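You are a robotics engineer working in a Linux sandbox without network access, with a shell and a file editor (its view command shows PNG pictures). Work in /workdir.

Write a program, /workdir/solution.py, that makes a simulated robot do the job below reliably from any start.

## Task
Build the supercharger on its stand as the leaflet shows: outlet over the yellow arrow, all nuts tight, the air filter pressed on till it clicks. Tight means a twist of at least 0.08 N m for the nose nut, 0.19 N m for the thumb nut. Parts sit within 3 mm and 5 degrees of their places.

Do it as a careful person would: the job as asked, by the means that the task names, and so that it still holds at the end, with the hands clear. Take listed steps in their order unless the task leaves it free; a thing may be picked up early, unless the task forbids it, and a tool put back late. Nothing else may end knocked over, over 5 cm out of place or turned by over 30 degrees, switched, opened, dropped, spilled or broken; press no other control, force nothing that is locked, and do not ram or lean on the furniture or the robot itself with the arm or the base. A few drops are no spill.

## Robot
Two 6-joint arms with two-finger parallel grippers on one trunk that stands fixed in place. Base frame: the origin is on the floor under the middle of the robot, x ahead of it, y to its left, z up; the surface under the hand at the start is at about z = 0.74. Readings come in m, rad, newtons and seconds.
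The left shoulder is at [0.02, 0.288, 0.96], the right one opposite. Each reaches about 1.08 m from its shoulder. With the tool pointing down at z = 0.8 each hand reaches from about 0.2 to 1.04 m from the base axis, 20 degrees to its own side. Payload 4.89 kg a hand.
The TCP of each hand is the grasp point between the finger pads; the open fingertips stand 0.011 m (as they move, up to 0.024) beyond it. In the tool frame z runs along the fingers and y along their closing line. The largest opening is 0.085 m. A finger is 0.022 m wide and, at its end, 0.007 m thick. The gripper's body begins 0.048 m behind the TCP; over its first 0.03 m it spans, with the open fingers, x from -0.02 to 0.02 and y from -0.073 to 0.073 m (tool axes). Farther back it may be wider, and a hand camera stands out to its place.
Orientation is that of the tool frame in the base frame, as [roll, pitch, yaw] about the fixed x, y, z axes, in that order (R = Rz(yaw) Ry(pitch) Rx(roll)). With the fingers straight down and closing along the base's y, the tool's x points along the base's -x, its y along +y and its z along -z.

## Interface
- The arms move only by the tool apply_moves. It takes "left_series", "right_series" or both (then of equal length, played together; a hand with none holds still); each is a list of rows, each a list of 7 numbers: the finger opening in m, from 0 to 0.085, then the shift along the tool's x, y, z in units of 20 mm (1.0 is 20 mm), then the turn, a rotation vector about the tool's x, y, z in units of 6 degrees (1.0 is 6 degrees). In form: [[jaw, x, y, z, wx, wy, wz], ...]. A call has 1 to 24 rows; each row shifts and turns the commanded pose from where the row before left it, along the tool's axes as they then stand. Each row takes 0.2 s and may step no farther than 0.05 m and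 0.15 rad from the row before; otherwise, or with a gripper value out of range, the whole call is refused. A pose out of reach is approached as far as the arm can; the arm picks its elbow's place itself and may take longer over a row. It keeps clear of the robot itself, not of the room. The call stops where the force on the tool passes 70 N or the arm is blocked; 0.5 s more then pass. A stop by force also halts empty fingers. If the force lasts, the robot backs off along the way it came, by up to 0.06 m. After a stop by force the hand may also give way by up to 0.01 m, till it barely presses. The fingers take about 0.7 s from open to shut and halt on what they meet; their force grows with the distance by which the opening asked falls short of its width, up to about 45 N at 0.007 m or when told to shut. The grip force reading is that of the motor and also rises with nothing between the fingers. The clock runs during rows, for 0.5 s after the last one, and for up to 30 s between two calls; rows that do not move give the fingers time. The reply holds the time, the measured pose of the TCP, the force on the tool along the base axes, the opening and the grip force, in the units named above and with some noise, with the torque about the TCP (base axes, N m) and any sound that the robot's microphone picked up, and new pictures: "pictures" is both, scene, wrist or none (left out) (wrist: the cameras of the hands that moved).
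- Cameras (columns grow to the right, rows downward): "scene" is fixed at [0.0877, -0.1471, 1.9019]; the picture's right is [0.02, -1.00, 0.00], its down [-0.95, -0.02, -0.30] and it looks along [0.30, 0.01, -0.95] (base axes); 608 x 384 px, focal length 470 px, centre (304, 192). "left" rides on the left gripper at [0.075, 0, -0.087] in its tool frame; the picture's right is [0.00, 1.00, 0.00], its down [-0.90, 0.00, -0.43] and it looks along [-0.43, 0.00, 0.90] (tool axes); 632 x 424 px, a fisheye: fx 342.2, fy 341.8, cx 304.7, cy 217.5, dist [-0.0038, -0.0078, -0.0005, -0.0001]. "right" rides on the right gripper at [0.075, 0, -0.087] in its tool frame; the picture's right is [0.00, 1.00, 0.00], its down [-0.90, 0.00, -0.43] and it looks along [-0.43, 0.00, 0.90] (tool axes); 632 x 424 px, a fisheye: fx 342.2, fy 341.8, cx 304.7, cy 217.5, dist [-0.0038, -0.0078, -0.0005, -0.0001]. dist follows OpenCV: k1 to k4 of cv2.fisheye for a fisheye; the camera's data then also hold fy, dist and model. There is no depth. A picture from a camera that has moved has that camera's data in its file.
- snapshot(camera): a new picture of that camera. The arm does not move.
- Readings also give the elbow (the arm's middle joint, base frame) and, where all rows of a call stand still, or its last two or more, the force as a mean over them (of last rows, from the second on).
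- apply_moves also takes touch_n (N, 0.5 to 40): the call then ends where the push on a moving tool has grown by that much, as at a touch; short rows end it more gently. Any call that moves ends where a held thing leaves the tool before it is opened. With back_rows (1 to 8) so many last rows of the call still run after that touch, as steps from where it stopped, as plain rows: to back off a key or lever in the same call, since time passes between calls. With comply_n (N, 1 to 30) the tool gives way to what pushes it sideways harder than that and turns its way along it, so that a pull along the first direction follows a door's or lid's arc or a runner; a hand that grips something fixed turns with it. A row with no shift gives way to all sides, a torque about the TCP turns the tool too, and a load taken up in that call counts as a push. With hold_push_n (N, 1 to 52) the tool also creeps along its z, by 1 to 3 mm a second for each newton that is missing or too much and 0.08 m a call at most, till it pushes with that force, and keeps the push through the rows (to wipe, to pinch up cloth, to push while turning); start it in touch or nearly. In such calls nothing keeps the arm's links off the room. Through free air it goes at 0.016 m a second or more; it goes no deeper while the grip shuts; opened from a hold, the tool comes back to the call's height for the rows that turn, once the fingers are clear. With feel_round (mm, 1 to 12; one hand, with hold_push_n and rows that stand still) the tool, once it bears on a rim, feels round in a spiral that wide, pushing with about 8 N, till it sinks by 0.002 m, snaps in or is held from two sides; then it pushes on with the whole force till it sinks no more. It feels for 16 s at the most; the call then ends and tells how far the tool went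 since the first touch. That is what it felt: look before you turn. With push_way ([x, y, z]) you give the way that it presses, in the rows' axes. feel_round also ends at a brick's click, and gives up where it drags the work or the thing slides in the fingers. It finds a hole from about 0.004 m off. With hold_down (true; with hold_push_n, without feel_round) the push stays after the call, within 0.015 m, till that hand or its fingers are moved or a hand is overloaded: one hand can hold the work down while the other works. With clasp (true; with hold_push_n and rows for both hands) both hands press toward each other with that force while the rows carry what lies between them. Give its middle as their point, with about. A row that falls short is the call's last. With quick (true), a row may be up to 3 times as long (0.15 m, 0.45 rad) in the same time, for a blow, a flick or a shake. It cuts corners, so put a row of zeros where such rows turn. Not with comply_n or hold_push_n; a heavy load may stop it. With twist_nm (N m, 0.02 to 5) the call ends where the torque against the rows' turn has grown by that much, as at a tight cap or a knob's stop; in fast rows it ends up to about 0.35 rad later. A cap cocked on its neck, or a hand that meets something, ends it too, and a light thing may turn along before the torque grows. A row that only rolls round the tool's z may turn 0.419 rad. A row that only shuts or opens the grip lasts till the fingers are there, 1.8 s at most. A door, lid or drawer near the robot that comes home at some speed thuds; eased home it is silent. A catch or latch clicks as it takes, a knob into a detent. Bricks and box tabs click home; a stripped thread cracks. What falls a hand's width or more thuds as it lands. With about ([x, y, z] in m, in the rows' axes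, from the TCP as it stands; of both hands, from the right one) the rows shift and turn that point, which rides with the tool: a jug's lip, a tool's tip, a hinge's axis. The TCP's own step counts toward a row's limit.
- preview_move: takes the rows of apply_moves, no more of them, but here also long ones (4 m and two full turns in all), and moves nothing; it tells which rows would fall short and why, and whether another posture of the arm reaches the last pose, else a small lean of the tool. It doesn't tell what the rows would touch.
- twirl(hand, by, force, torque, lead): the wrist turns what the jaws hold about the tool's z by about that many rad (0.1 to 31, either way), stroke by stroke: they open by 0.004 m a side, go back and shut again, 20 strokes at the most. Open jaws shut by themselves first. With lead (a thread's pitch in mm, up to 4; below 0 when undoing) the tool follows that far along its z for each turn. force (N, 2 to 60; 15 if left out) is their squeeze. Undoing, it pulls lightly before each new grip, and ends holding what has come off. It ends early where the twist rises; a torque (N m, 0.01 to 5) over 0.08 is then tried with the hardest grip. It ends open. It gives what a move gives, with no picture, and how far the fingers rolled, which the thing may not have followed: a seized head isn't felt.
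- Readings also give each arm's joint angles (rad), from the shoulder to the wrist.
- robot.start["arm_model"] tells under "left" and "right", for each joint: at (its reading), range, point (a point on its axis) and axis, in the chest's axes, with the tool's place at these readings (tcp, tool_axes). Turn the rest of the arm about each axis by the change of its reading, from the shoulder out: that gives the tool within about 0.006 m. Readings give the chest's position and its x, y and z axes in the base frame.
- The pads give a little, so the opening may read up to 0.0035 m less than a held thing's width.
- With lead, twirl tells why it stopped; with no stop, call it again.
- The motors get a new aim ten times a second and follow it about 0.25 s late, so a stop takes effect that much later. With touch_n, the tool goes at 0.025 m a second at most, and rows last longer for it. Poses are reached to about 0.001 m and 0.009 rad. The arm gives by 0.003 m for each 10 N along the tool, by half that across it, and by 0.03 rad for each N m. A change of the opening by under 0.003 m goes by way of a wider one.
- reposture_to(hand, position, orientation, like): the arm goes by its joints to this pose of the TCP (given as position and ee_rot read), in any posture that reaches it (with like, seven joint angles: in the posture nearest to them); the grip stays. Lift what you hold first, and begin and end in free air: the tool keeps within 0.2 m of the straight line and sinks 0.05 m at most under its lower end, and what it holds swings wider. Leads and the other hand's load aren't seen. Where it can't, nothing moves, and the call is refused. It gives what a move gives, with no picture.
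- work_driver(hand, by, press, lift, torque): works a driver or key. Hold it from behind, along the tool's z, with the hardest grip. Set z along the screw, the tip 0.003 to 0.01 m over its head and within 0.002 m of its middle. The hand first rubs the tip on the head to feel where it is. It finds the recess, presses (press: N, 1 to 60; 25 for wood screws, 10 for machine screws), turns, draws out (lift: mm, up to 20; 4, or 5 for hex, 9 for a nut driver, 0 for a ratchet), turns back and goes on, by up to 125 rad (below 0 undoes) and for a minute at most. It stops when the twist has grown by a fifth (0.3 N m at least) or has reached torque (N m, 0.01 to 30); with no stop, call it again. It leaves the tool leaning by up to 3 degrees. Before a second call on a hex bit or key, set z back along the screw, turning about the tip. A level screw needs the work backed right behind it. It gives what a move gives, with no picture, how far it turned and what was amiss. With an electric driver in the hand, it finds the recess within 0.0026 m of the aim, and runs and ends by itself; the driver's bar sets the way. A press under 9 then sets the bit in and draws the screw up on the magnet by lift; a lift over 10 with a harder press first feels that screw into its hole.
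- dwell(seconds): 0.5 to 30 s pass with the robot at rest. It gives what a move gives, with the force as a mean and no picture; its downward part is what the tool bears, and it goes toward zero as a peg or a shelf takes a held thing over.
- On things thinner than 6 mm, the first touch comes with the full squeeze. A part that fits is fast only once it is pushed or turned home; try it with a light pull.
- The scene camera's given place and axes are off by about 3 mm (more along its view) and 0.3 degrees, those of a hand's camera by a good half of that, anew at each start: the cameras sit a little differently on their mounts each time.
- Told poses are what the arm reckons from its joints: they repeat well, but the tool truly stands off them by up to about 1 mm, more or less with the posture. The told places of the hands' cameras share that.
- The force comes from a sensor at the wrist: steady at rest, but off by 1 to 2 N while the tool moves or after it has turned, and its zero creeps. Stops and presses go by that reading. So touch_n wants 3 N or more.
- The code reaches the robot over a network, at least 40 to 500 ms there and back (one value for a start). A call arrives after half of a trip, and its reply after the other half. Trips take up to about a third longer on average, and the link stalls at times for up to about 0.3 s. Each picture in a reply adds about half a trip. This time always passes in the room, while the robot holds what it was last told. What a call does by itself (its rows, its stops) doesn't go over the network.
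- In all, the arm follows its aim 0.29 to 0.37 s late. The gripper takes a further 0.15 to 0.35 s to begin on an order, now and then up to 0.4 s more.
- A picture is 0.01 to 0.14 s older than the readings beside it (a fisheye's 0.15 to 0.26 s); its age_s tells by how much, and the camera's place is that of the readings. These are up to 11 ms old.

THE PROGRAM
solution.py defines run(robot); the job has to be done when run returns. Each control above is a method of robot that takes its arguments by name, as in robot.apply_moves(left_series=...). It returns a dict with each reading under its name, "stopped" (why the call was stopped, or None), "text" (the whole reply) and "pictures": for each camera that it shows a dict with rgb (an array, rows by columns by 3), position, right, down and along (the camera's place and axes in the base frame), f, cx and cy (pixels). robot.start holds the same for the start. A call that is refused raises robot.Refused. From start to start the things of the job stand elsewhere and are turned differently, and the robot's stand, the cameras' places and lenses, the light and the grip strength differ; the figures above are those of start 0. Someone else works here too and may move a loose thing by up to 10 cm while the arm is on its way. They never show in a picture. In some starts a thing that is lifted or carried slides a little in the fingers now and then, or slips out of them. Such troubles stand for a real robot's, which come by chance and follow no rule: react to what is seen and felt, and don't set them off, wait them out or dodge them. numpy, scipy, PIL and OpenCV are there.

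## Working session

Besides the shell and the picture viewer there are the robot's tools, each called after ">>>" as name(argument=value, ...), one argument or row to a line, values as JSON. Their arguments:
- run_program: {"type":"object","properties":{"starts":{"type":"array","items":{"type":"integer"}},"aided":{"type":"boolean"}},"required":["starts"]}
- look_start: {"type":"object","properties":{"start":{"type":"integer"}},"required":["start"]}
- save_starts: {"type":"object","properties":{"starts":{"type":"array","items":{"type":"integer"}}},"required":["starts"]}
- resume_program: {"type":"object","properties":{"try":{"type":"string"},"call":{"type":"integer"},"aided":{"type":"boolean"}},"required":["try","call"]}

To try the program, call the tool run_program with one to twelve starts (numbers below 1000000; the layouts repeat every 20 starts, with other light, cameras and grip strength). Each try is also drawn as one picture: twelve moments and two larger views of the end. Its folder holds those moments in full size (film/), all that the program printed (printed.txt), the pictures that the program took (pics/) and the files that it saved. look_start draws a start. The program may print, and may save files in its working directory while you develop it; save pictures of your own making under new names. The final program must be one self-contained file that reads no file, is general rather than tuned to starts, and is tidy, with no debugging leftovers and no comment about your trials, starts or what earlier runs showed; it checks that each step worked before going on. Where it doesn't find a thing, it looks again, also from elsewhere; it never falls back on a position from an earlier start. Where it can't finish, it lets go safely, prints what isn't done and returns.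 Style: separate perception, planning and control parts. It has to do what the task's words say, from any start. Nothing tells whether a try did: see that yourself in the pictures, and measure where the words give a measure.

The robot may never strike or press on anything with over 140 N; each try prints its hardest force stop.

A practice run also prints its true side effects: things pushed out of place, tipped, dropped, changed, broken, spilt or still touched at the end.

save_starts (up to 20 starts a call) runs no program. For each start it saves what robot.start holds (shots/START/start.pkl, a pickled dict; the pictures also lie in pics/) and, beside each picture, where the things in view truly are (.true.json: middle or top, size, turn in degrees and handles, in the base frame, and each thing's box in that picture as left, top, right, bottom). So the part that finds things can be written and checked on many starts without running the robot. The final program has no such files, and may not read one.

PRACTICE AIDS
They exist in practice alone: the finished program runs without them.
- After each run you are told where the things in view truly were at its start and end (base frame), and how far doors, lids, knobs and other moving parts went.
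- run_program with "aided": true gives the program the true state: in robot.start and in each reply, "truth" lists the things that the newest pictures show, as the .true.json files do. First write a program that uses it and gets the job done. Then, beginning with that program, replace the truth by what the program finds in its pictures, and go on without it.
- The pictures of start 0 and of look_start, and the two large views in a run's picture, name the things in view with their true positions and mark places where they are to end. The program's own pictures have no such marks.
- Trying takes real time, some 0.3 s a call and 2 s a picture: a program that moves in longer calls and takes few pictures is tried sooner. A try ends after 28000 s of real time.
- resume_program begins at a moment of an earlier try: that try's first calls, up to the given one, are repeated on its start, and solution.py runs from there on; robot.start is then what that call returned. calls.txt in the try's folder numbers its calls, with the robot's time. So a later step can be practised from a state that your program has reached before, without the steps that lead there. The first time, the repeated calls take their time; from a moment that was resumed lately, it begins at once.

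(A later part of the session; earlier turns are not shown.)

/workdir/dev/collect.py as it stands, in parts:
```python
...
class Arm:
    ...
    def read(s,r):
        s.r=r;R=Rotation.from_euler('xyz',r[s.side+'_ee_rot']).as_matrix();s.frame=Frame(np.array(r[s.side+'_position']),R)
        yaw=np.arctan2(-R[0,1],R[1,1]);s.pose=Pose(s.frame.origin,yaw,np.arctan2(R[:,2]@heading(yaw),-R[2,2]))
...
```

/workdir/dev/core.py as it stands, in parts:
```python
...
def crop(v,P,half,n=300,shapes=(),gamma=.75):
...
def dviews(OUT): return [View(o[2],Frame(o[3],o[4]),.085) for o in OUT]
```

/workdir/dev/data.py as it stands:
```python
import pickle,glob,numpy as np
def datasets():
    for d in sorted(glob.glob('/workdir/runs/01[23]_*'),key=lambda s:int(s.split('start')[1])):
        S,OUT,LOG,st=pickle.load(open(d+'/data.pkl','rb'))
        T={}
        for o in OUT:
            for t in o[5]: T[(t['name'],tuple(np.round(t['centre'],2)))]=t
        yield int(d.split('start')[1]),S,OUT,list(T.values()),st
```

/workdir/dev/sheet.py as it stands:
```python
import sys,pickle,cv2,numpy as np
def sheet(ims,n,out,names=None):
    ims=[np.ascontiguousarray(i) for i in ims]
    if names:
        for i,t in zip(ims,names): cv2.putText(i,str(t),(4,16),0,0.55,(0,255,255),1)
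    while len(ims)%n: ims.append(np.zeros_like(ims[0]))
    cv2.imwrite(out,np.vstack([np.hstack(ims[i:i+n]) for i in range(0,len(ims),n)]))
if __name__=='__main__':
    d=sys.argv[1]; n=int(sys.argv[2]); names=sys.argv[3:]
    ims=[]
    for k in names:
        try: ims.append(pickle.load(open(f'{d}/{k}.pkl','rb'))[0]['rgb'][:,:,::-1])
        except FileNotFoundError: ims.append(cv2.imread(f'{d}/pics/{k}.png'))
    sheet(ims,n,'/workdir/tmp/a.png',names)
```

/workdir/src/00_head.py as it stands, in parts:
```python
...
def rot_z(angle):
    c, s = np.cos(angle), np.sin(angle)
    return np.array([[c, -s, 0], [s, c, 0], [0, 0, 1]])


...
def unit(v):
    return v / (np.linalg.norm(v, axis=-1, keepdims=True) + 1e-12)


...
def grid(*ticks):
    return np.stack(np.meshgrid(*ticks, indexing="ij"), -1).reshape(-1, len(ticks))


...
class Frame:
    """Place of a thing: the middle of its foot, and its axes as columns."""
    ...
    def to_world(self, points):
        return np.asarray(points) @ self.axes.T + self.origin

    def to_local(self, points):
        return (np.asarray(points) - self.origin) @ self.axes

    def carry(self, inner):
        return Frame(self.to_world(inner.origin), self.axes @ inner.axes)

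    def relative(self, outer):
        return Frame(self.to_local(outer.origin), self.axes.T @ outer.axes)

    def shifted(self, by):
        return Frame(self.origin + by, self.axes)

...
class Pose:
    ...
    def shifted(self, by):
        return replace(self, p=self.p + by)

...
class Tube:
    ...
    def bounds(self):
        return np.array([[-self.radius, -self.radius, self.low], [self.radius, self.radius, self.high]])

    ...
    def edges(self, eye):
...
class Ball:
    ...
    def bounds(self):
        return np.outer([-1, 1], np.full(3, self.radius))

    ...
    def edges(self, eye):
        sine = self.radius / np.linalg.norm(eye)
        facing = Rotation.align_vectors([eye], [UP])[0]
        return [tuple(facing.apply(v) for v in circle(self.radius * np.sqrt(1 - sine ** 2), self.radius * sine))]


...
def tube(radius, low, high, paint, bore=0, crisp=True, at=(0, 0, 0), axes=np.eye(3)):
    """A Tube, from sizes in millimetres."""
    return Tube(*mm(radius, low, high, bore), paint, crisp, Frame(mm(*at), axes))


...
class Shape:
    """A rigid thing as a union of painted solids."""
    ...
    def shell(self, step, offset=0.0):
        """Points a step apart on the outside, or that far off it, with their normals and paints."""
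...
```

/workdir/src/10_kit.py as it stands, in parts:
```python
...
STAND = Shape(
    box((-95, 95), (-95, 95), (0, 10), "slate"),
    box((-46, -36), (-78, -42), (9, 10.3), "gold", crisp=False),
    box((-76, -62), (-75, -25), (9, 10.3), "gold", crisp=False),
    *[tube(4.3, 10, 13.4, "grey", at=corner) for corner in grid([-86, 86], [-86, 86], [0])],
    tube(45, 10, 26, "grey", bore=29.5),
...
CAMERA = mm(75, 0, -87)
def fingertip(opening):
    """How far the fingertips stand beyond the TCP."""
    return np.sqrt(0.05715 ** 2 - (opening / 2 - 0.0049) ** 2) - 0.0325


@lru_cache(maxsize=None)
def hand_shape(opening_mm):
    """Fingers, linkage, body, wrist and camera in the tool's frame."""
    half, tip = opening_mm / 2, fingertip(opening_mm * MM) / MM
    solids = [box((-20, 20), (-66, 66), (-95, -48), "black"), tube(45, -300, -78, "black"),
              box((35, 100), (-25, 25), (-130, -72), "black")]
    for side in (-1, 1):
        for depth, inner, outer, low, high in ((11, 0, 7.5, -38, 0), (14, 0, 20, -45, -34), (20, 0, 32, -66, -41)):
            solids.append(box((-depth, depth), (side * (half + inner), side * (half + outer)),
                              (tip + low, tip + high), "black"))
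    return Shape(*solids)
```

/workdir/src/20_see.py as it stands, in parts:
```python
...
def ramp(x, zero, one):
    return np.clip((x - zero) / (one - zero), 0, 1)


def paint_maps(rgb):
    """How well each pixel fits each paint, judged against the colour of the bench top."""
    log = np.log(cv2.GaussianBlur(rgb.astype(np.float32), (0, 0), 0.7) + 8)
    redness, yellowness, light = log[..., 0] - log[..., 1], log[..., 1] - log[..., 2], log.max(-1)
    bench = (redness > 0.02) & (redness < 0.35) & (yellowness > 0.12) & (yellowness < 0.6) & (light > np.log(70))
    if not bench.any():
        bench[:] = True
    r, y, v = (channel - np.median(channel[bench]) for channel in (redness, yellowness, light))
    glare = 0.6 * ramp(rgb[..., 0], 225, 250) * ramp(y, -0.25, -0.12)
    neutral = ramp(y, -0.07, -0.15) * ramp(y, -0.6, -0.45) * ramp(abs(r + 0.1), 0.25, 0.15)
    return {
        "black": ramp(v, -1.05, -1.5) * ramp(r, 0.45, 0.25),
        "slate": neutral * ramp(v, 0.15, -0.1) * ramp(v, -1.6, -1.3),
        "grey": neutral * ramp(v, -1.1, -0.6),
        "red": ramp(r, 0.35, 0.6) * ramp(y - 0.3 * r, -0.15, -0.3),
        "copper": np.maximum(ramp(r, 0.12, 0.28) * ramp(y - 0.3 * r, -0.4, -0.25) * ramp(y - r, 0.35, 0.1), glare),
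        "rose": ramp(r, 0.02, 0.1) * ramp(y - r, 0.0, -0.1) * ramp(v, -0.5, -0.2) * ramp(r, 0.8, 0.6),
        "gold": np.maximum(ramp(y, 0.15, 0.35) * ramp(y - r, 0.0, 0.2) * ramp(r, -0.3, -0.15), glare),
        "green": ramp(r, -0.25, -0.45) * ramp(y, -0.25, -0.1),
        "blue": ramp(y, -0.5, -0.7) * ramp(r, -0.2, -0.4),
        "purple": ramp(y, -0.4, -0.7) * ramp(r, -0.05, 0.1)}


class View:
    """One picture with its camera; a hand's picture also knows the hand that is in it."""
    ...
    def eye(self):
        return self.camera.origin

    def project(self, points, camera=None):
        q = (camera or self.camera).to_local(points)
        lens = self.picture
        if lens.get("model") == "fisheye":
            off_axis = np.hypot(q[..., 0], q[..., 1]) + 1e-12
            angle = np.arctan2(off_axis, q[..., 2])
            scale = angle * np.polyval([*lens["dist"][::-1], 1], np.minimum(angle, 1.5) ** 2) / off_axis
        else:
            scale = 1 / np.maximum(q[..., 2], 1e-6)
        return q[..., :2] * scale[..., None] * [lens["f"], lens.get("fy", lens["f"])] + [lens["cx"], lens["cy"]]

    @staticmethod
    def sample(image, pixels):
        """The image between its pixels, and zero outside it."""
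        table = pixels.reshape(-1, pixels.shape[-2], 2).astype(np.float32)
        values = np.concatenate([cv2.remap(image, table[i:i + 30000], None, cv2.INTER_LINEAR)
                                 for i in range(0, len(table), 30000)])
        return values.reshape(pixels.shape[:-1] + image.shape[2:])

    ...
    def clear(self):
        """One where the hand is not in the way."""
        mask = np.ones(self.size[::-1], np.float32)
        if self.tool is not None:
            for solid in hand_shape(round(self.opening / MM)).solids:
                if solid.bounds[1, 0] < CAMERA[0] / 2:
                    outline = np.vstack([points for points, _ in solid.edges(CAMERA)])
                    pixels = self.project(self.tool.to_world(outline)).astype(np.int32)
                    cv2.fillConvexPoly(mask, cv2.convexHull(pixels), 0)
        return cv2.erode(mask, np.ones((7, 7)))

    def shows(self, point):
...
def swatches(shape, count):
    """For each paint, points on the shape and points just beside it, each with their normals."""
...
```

View /workdir/tmp/a.png

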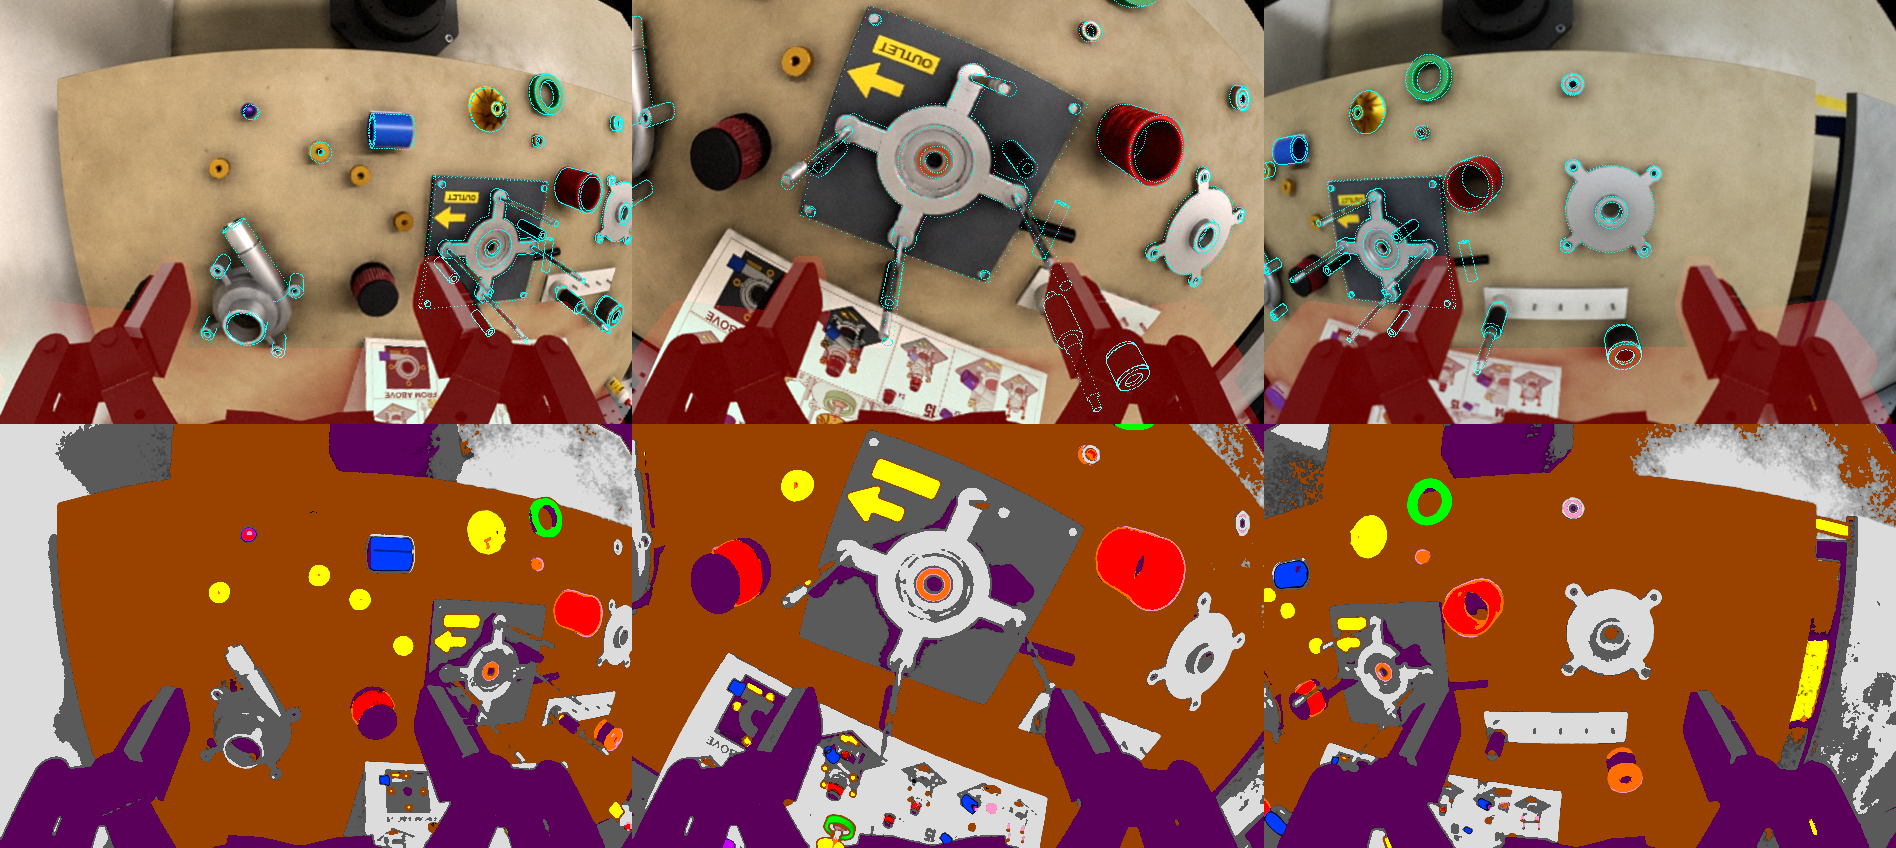

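```bash
cd /workdir
python3 - <<'E'
s=open('src/20_see.py').read()
s=s.replace("""    log = np.log(cv2.GaussianBlur(rgb.astype(np.float32), (0, 0), 0.7) + 8)
""","""    rgb = cv2.GaussianBlur(rgb.astype(np.float32), (0, 0), 0.7)
    log = np.log(rgb + 8)
""")
open('src/20_see.py','w').write(s)
E
cat > tmp/t.py <<'E'
exec(open("dev/core.py").read())
def feats(rgb):
    rgb=cv2.GaussianBlur(rgb.astype(np.float32),(0,0),.7); log=np.log(rgb+8)
    a,b,l=log[...,0]-log[...,1],log[...,1]-log[...,2],log.max(-1)
    m=(a>.02)&(a<.35)&(b>.12)&(b<.6)&(l>np.log(70))
    return np.dstack([c-np.median(c[m]) for c in (a,b,l)])
acc={}
for n,S,OUT,T,st in datasets():
    V=dviews(OUT); F=[feats(v.picture['rgb']) for v in V]
    for k,f in [(None,Frame(S))]+list(map(true_frame,T)):
        if k is SPACER and not f.upright: continue
        sh=k.shape if k else STAND
        for paint,(p,nn) in swatches(sh,100)[0].items():
            for v,ft in zip(V,F):
                P=f.to_world(p); fac=(unit(v.eye-P)*(nn@f.axes.T)).sum(1); uv=v.project(P)
                ok=(fac>.5)&(v.sample(v.clear,uv)>.9)
                if ok.sum()>5: acc.setdefault((k.name if k else 'stand',paint),[]).append(np.median(v.sample(ft,uv)[ok],0))
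    for v,ft in zip(V,F):
        P=S+grid(np.linspace(-.2,.1,20),np.linspace(-.4,.4,30),[0]); uv=v.project(P); ok=(v.sample(v.clear,uv)>.9)&(abs(P-S).max(1)>.12)
        if ok.sum()>30: x=v.sample(ft,uv)[ok]; acc.setdefault(('table',''),[]).extend(x[::20])
for k,a in acc.items():
    a=np.array(a); print('%-18s %-7s %3d'%(*k,len(a)),*[np.percentile(a[:,i],[3,15,50,85,97]) for i in range(3)])
E
python3 tmp/t.py
```

```text
stand              copper   96 [0.04 0.17 0.29 0.42 0.52] [-0.24 -0.16 -0.07  0.05  0.15] [-0.13 -0.07  0.06  0.22  0.33]
stand              gold     96 [-0.06 -0.04 -0.01  0.03  0.04] [0.46 0.76 0.96 1.11 1.17] [0.09 0.15 0.27 0.36 0.44]
stand              grey     96 [-0.13 -0.12 -0.11 -0.09 -0.07] [-0.32 -0.28 -0.26 -0.23 -0.21] [-0.12 -0.02  0.15  0.39  0.54]
stand              slate    96 [-0.18 -0.17 -0.14 -0.12 -0.1 ] [-0.34 -0.33 -0.3  -0.27 -0.24] [-0.9  -0.82 -0.71 -0.56 -0.42]
rotor              black    51 [-0.08 -0.05 -0.04 -0.    0.03] [-0.23 -0.19 -0.16 -0.12 -0.07] [-2.3  -2.22 -2.   -1.76 -1.16]
stator             black    40 [-0.02  0.01  0.09  0.21  0.36] [-0.14 -0.09 -0.01  0.05  0.09] [-2.22 -1.97 -1.77 -1.6  -1.15]
stator             copper   76 [-0.07  0.02  0.5   0.63  0.66] [-0.16 -0.04  0.34  0.44  0.51] [-0.26 -0.2   0.08  0.38  0.51]
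cooling jacket     red      49 [1.14 1.53 1.71 1.84 1.96] [-0.34 -0.3  -0.25 -0.19 -0.08] [-1.05 -0.9  -0.77 -0.27 -0.05]
spacer             black   137 [-0.14 -0.1  -0.04  0.02  0.04] [-0.32 -0.27 -0.16 -0.03  0.04] [-2.81 -2.69 -2.39 -1.52 -0.48]
back plate         grey     44 [-0.13 -0.12 -0.1  -0.08 -0.06] [-0.32 -0.26 -0.24 -0.22 -0.21] [-0.08  0.03  0.27  0.46  0.59]
bearing            grey     49 [-0.03 -0.01  0.01  0.04  0.1 ] [-0.2  -0.19 -0.16 -0.11 -0.03] [-0.14 -0.03  0.12  0.23  0.29]
bearing            rose     49 [-0.02  0.01  0.06  0.13  0.2 ] [-0.22 -0.21 -0.17 -0.13 -0.08] [-0.08  0.01  0.18  0.3   0.37]
seal ring          green    62 [-1.17 -1.05 -0.83 -0.64 -0.47] [0.1  0.15 0.32 0.47 0.7 ] [-1.01 -0.66 -0.14  0.08  0.18]
shaft collar       copper   66 [-0.01  0.06  0.31  0.5   0.58] [-0.13 -0.03  0.16  0.27  0.32] [-0.91 -0.63 -0.29  0.13  0.19]
compressor wheel   gold     72 [0.18 0.22 0.26 0.3  0.34] [0.85 0.99 1.1  1.29 1.4 ] [-0.41 -0.36 -0.27 -0.18 -0.06]
volute             grey     52 [-0.13 -0.12 -0.1  -0.08 -0.05] [-0.27 -0.26 -0.23 -0.18 -0.12] [-0.8  -0.54 -0.37 -0.22 -0.11]
outlet coupler     blue     54 [-1.07 -1.   -0.92 -0.85 -0.77] [-1.23 -1.2  -1.14 -1.08 -1.03] [-0.84 -0.59 -0.14  0.1   0.24]
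nose nut           purple   45 [0.25 0.33 0.45 0.55 0.63] [-1.55 -1.48 -1.27 -0.99 -0.35] [-1.33 -0.98 -0.7  -0.56 -0.49]
thumb nut          gold     52 [-0.08  0.11  0.17  0.2   0.25] [0.   0.51 0.82 0.89 0.97] [-0.52 -0.33 -0.01  0.11  0.49]
table                      1353 [-0.15 -0.04 -0.    0.03  0.65] [-0.3  -0.14 -0.01  0.04  0.57] [-1.7  -0.46  0.01  0.15  0.31]
```

```bash
cd /workdir; python3 - <<'E'
s=open('src/20_see.py').read()
s=s[:s.index("@lru_cache(maxsize=None)\ndef swatches")]
s=s.replace('''"black": ramp(v, -1.05, -1.5) * ramp(r, 0.45, 0.25),''','''"black": ramp(v, -1.2, -2.0) * ramp(r, 0.5, 0.3),''')
s=s.replace('''"rose": ramp(r, 0.02, 0.1) * ramp(y - r, 0.0, -0.1) * ramp(v, -0.5, -0.2) * ramp(r, 0.8, 0.6),''','''"rose": ramp(r - 0.42 * y, 0.03, 0.09) * ramp(y - 0.4 * r, 0.0, -0.08) * ramp(v, -0.5, -0.2) * ramp(r, 1, 0.7),''')
s=s.replace('''ramp(r, 0.12, 0.28) * ramp(y - 0.3 * r, -0.4, -0.25) * ramp(y - r, 0.35, 0.1), glare)''','''ramp(r, 0.08, 0.25) * ramp(y - 0.3 * r, -0.4, -0.25) * ramp(y - r, 0.35, 0.1), glare)''')
s=s.replace('''            for solid in hand_shape(round(self.opening / MM)).solids:
                if solid.bounds[1, 0] < CAMERA[0] / 2:
                    outline = np.vstack([points for points, _ in solid.edges(CAMERA)])
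                    pixels = self.project(self.tool.to_world(outline)).astype(np.int32)
                    cv2.fillConvexPoly(mask, cv2.convexHull(pixels), 0)
        return cv2.erode(mask, np.ones((7, 7)))
''','''            for solid in finger_solids(round(self.opening / MM)):
                outline = np.vstack([points for points, _ in solid.edges(CAMERA)])
                pixels = self.project(self.tool.to_world(outline)).astype(np.int32)
                cv2.fillConvexPoly(mask, cv2.convexHull(pixels), 0)
            mask[-20:] = 0
        return cv2.erode(mask, np.ones((7, 7)))
''')
s+='''@lru_cache(maxsize=None)
def swatches(shape):
    """For each paint, points on the shape; and points just beside it. All come with their normals."""
    extent = max(np.ptp(solid.bounds, axis=0).max() for solid in shape.solids)
    step = max(extent / 60, 0.8 * MM)
    skin, skin_normals, paints = shape.shell(step)
    halo, halo_normals, _ = shape.shell(step, 3.5 * MM + extent / 50)
    shuffled = np.random.default_rng(0).permutation
    patches = {}
    for paint in sorted(set(paints) - {"steel"}):
        chosen = shuffled(np.flatnonzero(paints == paint))
        patches[paint] = skin[chosen], skin_normals[chosen]
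    chosen = shuffled(len(halo))
    return patches, (halo[chosen], halo_normals[chosen])


def likeness(shape, origins, axes, views, count=200, rough=False):
    """For each place, how far the pictures show the shape's paints on it and not beside it (1 at best)."""
    patches, halo = swatches(shape)

    def mean_paint(points, normals, paints, weigh):
        points, normals = points @ axes.T, normals @ axes.T
        total, weight = np.zeros((len(paints), len(origins))), np.zeros(len(origins))
        for view in views:
            pixels = view.project(origins[:, None] + points)
            share = weigh(unit(view.eye - origins - points.mean(0)) @ normals.T)
            share *= view.sample(view.clear, pixels) / (share.sum(1, keepdims=True) + 1e-9)
            weight += share.sum(1)
            total += [(share * view.sample(view.paints[paint], pixels)).sum(1) for paint in paints]
        return total / np.maximum(weight, 0.5)

    contrast = np.vstack([mean_paint(points[:count], normals[:count], [paint], lambda facing: facing.clip(0))
                          for paint, (points, normals) in patches.items()])
    if not rough:
        contrast -= mean_paint(halo[0][:2 * count], halo[1][:2 * count], list(patches),
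                               lambda facing: np.exp(-(facing / 0.25) ** 2))
    return 0.5 * (contrast.clip(0).mean(0) + contrast.clip(0).min(0))


def climb(shape, frame, views, step, turn):
    """Slides and turns a place on the level to where the likeness is greatest."""
    around = grid(np.arange(-2, 3), np.arange(-2, 3), [0]) / 2
    middle = np.mean([points.mean(0) for points, _ in swatches(shape)[0].values()], axis=0)
    for scale in (1, 1, 0.5, 0.25, 0.12):
        turned = [frame.turned(rot_z(a), frame.to_world(middle)) for a in {0, -turn * scale, turn * scale}]
        scores = np.array([likeness(shape, f.origin + around * step * scale, f.axes, views) for f in turned])
        which, where = np.unravel_index(scores.argmax(), scores.shape)
        frame = turned[which].shifted(around[where] * step * scale)
    return float(scores.max()), frame


def search(shape, rests, spots, step, views, most):
    """The likeliest places of a shape that rests in one of the given ways on one of the spots."""
    scores = np.zeros((len(rests), len(spots)))
    for row, rest in zip(scores, rests):
        rough = likeness(shape, spots + rest.origin, rest.axes, views, 12, rough=True)
        short = np.argsort(-rough)[:min(1500, max(1, (rough > 0.15).sum()))]
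        row[short] = likeness(shape, spots[short] + rest.origin, rest.axes, views, 70)
    found = []
    while len(found) < most and scores.max() > 0.08:
        which, where = np.unravel_index(scores.argmax(), scores.shape)
        turn = 6 * DEG if len(rests) > 1 else 0
        found.append(climb(shape, rests[which].shifted(spots[where]), views, step, turn))
        scores[:, np.linalg.norm(spots - spots[where], axis=1) < 3 * step] = 0
    return sorted(found, key=lambda item: -item[0])


def trace_edges(view, camera, points, tangents, reach):
    """Looks across each expected edge for a true one: which points show, the normals, and the offsets in pixels."""
    pixels = view.project(points, camera)
    normals = unit(view.project(points + 0.1 * MM * tangents, camera) - pixels)[:, ::-1] * [1, -1]
    offsets = np.arange(-reach - 1, reach + 1.01, 0.5)
    across = pixels[:, None] + offsets[:, None] * normals[:, None]
    profile = view.sample(view.tones, across)
    slope = np.linalg.norm(profile[:, 2:] - profile[:, :-2], axis=-1)
    before, here, after = slope[:, :-2], slope[:, 1:-1], slope[:, 2:]
    merit = (here >= before) * (here > after) * (here > 0.22) * np.sqrt(here) * np.exp(-(offsets[2:-2] / reach) ** 2)
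    best = np.arange(len(points)), merit.argmax(1)
    finer = 0.25 * (after - before)[best] / np.maximum((2 * here - before - after)[best], 1e-6)
    miss = np.where(merit[best] > 0, offsets[2:-2][best[1]] + finer, np.nan)
    return view.sample(view.clear, across).min(1) > 0.5, pixels, normals, miss


def nudge(values):
    return Frame(values[:3], Rotation.from_rotvec(values[3:]).as_matrix())


@dataclass(frozen=True)
class Fit:
    frame: Frame
    mount: Frame       # how the camera sits off its told place
    support: float     # share of the expected edges that the pictures show


def fit_edges(shape, frame, views, spread, mount_spread=(0,) * 6, reaches=(5, 3, 2, 2), axes=np.eye(3)):
    """Moves a shape onto the edges in the pictures.

    The spreads say how far the shape may shift along and turn about the given axes, and the camera likewise.
    """
    spread = np.r_[spread, mount_spread]
    free = np.flatnonzero(spread)
    pivot = Frame(frame.origin, axes)

    def place(x):
        values = np.zeros(12)
        values[free] = x * spread[free]
        return pivot.carry(nudge(values[:6])).carry(pivot.relative(frame)), nudge(values[6:])

    def residuals(x, traces):
        moved, mount = place(x)
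        out = [((view.project(moved.to_world(points), view.camera.carry(mount)) - pixels) * normals).sum(1)
               for view, points, pixels, normals in traces]
        out = [2.5 * np.sign(e) * np.sqrt(np.log1p((e / softness) ** 2) * 30 / max(len(e), 30)) * softness
               for e in out]
        return np.concatenate(out + [x])

    x = np.zeros(len(free))
    outlines = [shape.edges(frame.to_local(view.eye)) for view in views]
    for reach in reaches:
        moved, mount = place(x)
        softness, traces, misses = reach / 4, [], []
        for view, (points, tangents) in zip(views, outlines):
            shown, pixels, normals, miss = trace_edges(view, view.camera.carry(mount), moved.to_world(points),
                                                       tangents @ moved.axes.T, reach)
            misses.append(miss[shown])
            good = shown & np.isfinite(miss)
            traces.append((view, points[good], (pixels + miss[:, None] * normals)[good], normals[good]))
        x = least_squares(residuals, x, args=(traces,), max_nfev=12).x
    misses = np.concatenate(misses)
    return Fit(*place(x), float((abs(misses) < 1.2).sum() / max(len(misses), 20)))

'''
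open('src/20_see.py','w').write(s)
s=open('src/10_kit.py').read()
s=s[:s.index("@lru_cache(maxsize=None)\ndef hand_shape")]
s+='''def finger_solids(opening_mm):
    """Pads and linkage in the tool's frame."""
    half, tip = opening_mm / 2, fingertip(opening_mm * MM) / MM
    links = ((11, half, half + 7.5, tip - 38, tip), (14, half, half + 20, tip - 45, tip - 34),
             (20, half, half + 32, tip - 66, tip - 41), (20, min(half, 20), 66, -95, -62))
    return [box((-depth, depth), (side * inner, side * outer), (low, high), "black")
            for side in (-1, 1) for depth, inner, outer, low, high in links]


@lru_cache(maxsize=None)
def hand_points(opening_mm):
    """Points on the fingers, body, camera and wrist in the tool's frame."""
    near = Shape(*finger_solids(opening_mm), box((-20, 20), (-45, 45), (-95, -48), "black"))
    far = Shape(tube(45, -300, -78, "black"), box((35, 100), (-25, 25), (-130, -72), "black"))
    return np.vstack([near.shell(5 * MM)[0], far.shell(10 * MM)[0]])

'''
open('src/10_kit.py','w').write(s)
E
cat > tmp/t.py <<'E'
exec(open("dev/core.py").read())
ims=[]
for n,S,OUT,T,st in datasets():
    V=dviews(OUT)
    t0=time.time()
    sv=[View(st['pictures']['scene'])]
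    spots=grid(np.arange(.3,1.05,.02),np.arange(-.5,.5,.02),[.74])
    rests=[Frame(axes=rot_z(a)) for a in np.arange(24)*15*DEG]
    F=search(STAND,rests,spots,.02,sv,2); print(n,'scene',[(round(s,2),(f.origin-S)*1e3,round(f.yaw/DEG)) for s,f in F],'%.1fs'%(time.time()-t0))
    for side,vs in (('r',V[2:6]),('l',V[8:12])):
        t0=time.time()
        s,f=climb(STAND,Frame(S+[.006,-.005,0],rot_z(.04)),vs,.01,2*DEG)
        fit=fit_edges(STAND,f,vs,[.005,.005,1e-4,0,0,.05],[.002]*3+[.003]*3,reaches=(8,5,3,2,2))
        print('  ',side,'%.2f'%s,(fit.frame.origin-S)*1e3,'%.2f'%(fit.frame.yaw/DEG),fit.mount.origin*1e3,Rotation.from_matrix(fit.mount.axes).as_rotvec()*1e3,'%.2f'%fit.support,'%.1fs'%(time.time()-t0))
        if n in(9,15) and side=='r':
            v=View(vs[1].picture,vs[1].tool,.085,fit.mount); ims.append(crop(v,S+[0,0,.03],.135,900,[(STAND,fit.frame)]))
sheet(ims,2,'tmp/a.png')
E
python3 tmp/t.py
```

```text
0 scene [(0.53, array([-3.46,  8.32,  0.  ]), -2), (0.14, array([ 515.  , -214.58,    0.  ]), -154)] 0.9s
   r 0.59 [-0.5   0.31  0.01] -0.41 [0.14 0.54 1.12] [-2.51  1.43  0.63] 0.82 2.0s
   l 0.61 [-0.41 -0.06  0.  ] -0.12 [ 0.19 -1.33 -1.74] [-3.75  1.63  0.41] 0.84 2.1s
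2 scene [(0.56, array([-1.55,  0.37,  0.  ]), 2), (0.15, array([-99.55,  37.88,   0.  ]), -18)] 0.6s
   r 0.58 [-0.53  0.05  0.  ] -0.01 [-0.08 -2.07 -0.62] [-3.33  2.53  1.13] 0.79 1.7s
   l 0.59 [-0.67  1.44 -0.01] -0.04 [-0.53 -1.25 -4.42] [-4.24  0.29  0.18] 0.81 1.8s
6 scene [(0.57, array([5.85, 6.67, 0.  ]), 2), (0.09, array([400.35,  54.3 ,   0.  ]), -17)] 0.4s
   r 0.53 [ 0.29 -0.89  0.  ] -0.03 [-1.71  1.17  1.77] [-3.53  0.03  0.57] 0.82 1.5s
   l 0.58 [-0.2  -0.53 -0.01] 0.09 [-1.93 -0.25 -4.97] [-2.61  1.54  0.66] 0.78 1.4s
9 scene [(0.45, array([ 6.06, -0.4 ,  0.  ]), 1), (0.12, array([-136.04,   -6.79,    0.  ]), -7)] 0.6s
   r 0.59 [ 1.34 -0.3   0.01] -0.10 [-1.42 -1.72  0.89] [-4.98  3.37  1.05] 0.83 1.3s
   l 0.59 [ 1.01 -1.    0.  ] 0.33 [-1.47 -0.61  0.1 ] [-6.01  2.95  0.99] 0.77 1.7s
14 scene [(0.37, array([  1.91, -10.04,   0.  ]), -2), (0.16, array([-28.21, -68.07,   0.  ]), 3)] 0.7s
   r 0.57 [-0.46  0.32 -0.02] -0.16 [ 1.67  0.8  -3.58] [ 0.13 -0.45 -0.05] 0.77 1.8s
   l 0.56 [-0.78  0.06 -0.01] -0.05 [ 1.32  0.08 -2.93] [-2.22  1.94  0.04] 0.77 1.4s
15 scene [(0.57, array([-0.91, -2.27,  0.  ]), -1), (0.13, array([372.74, 569.55,   0.  ]), 166)] 0.4s
   r 0.57 [ 0.32 -0.52 -0.01] -0.24 [ 0.87  1.07 -2.27] [-1.27  3.28  0.89] 0.82 1.5s
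   l 0.58 [ 0.23  0.38 -0.01] 0.14 [-1.17 -0.43 -3.89] [-2.21  0.77  0.23] 0.78 1.3s
18 scene [(0.53, array([-2.68, -2.31,  0.  ]), 1), (0.11, array([ 233.53, -626.73,    0.  ]), 106)] 0.6s
   r 0.57 [-0.38  0.66  0.01] -0.23 [ 0.55 -0.76  1.24] [-6.09  3.63  1.5 ] 0.79 2.1s
   l 0.61 [ 0.22  0.33 -0.  ] -0.26 [-0.31  1.07 -0.18] [-1.69  2.04  0.37] 0.84 1.4s
19 scene [(0.59, array([ 1.12, -1.01,  0.  ]), 1), (0.16, array([-381.14,  532.45,    0.  ]), 142)] 0.3s
   r 0.59 [ 0.91 -0.06 -0.  ] 0.04 [-0.25 -1.8  -0.45] [-2.03  0.9   0.35] 0.78 1.3s
   l 0.63 [ 0.59 -0.41 -0.01] 0.03 [ 0.11 -0.66 -1.01] [-5.92 -1.24 -0.26] 0.79 1.3s
```

```bash
cd /workdir; python3 - <<'E'
s=open('src/20_see.py').read()
s=s.replace('''        return q[..., :2] * scale[..., None] * [lens["f"], lens.get("fy", lens["f"])] + [lens["cx"], lens["cy"]]
''','''        centre = [lens["cx"] - 0.5, lens["cy"] - 0.5]
        return q[..., :2] * scale[..., None] * [lens["f"], lens.get("fy", lens["f"])] + centre
''')
open('src/20_see.py','w').write(s)
E
cat > tmp/g.py <<'E'
exec(open("dev/core.py").read())
# per-primitive residual analysis: for each rim, fit dr and dz from misses
def prim_report(items):
    acc={}
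    for sh,f,v in items:
        eye=f.to_local(v.eye); allp,_=sh.edges(eye); tree=cKDTree(allp)
        for si,s in enumerate(sh.solids):
            if not s.crisp: continue
            for ei,(p,t) in enumerate(s.edges(s.frame.to_local(eye))):
                P=s.frame.to_world(p); ok=tree.query(P)[0]<1e-7
                if ok.sum()<2: continue
                if isinstance(s,Tube):
                    nr=4 if s.bore else 2; key=(round(s.radius*1e3,1),round(s.low*1e3,1),round(s.high*1e3,1),(['out lo','out hi','in lo','in hi'][ei] if ei<nr else 'side'))
                    rad=unit(p*[1,1,0])
                elif isinstance(s,Ball): key=('ball',); rad=unit(p)
                else:
                    if abs(t[0,2])>.5: continue
                    mid=s.bounds.mean(0); key=('box',tuple((np.ptp(s.bounds,axis=0)*1e3).round()),'hi' if p[0,2]>mid[2] else 'lo'); rad=unit((p.mean(0)-mid)*[1,1,0])*np.ones_like(p)
                A=f.axes@s.frame.axes; W=f.to_world(P[ok])
                shown,px,nn,miss=trace_edges(v,v.camera,W,t[ok]@A.T,2.5)
                a=((v.project(W+rad[ok]@A.T*1e-3)-px)*nn).sum(1); b=((v.project(W+A[:,2]*1e-3)-px)*nn).sum(1)
                acc.setdefault(key,[]).append(np.c_[a,b,miss][shown])
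    for k,r in acc.items():
        r=np.vstack(r); g=np.isfinite(r[:,2])
        if g.sum()<10: continue
        x=least_squares(lambda x:np.r_[r[g,:2]@x-r[g,2],x*.3],[0,0],loss='cauchy',f_scale=.4); e=x.fun[:-2]
        print('  ',*k,'n',len(r),'found %.2f'%g.mean(),'dr,dz',x.x,'mad %.2f'%np.median(abs(e)))
if __name__=='__main__':
    items=[];M=[];CAL={}
    for n,S,OUT,T,st in datasets():
        V=dviews(OUT)
        for side,vs in (('right',V[2:6]),('left',V[8:12])):
            fit=fit_edges(STAND,Frame(S),vs,[.005,.005,1e-4,0,0,.05],[.002]*3+[.003]*3,reaches=(8,5,3,2,2))
            M.append(np.r_[fit.mount.origin,Rotation.from_matrix(fit.mount.axes).as_rotvec(),fit.frame.origin-S,fit.frame.yaw]*1e3); CAL[n,side]=(fit.mount.origin,fit.mount.axes,fit.frame.origin)
            items+=[(STAND,fit.frame,View(v.picture,v.tool,.085,fit.mount)) for v in vs[1:]]
    print(np.mean(M,0),np.std(M,0)); prim_report(items); pickle.dump(CAL,open('tmp/cal.pkl','wb'))
    sheet([crop(items[i][2],items[i][1].origin+[0,0,.03],.135,900,[items[i][:2]]) for i in (19,31)],2,'tmp/a.png')
E
python3 tmp/g.py
```

```text
[-0.37 -0.52 -1.28 -2.25  0.56  0.22  0.07 -0.01 -0.   -0.79] [1.   1.05 2.1  1.7  1.39 0.44 0.64 0.59 0.01 3.18]
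   box (np.float64(190.0), np.float64(190.0), np.float64(10.0)) hi n 5470 found 0.99 dr,dz [ 0.55 -0.49] mad 0.40
   4.3 10.0 13.4 out lo n 2207 found 0.96 dr,dz [-0.9   2.38] mad 0.47
   4.3 10.0 13.4 out hi n 3811 found 1.00 dr,dz [-0.43  0.29] mad 0.45
   45.0 10.0 26.0 out lo n 1030 found 0.93 dr,dz [-0.63 12.68] mad 0.28
   45.0 10.0 26.0 out hi n 3264 found 1.00 dr,dz [-0.42 -0.5 ] mad 0.22
   45.0 10.0 26.0 in lo n 118 found 0.93 dr,dz [-0.39  0.28] mad 0.40
   45.0 10.0 26.0 in hi n 4320 found 0.96 dr,dz [-0.1  1.8] mad 0.63
   45.0 10.0 26.0 side n 569 found 1.00 dr,dz [-0.46 -0.  ] mad 0.27
   13.0 20.0 21.3 out lo n 1160 found 1.00 dr,dz [-0.2  -0.28] mad 0.17
   13.0 20.0 21.3 out hi n 2064 found 1.00 dr,dz [-0.2  -1.51] mad 0.18
   13.0 20.0 21.3 in lo n 905 found 1.00 dr,dz [ 0.75 -0.39] mad 0.17
   13.0 20.0 21.3 in hi n 1392 found 1.00 dr,dz [ 0.74 -1.62] mad 0.19
   box (np.float64(32.0), np.float64(18.0), np.float64(16.0)) lo n 1744 found 0.79 dr,dz [-0.21 -0.82] mad 0.84
   box (np.float64(32.0), np.float64(18.0), np.float64(16.0)) hi n 4218 found 1.00 dr,dz [ 0.31 -1.4 ] mad 0.25
   10.5 10.0 26.0 out lo n 1371 found 0.96 dr,dz [-0.6  -3.01] mad 0.74
   10.5 10.0 26.0 out hi n 3826 found 1.00 dr,dz [ 0.31 -1.21] mad 0.33
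   10.5 10.0 26.0 side n 1728 found 1.00 dr,dz [-0.03  0.02] mad 0.50
   3.0 26.0 144.0 out lo n 2201 found 0.94 dr,dz [-0.5  -0.46] mad 0.57
   3.0 26.0 144.0 out hi n 3170 found 0.93 dr,dz [-0.61 -0.51] mad 0.82
   3.0 26.0 144.0 side n 11142 found 0.97 dr,dz [-0.21  0.48] mad 0.55
```

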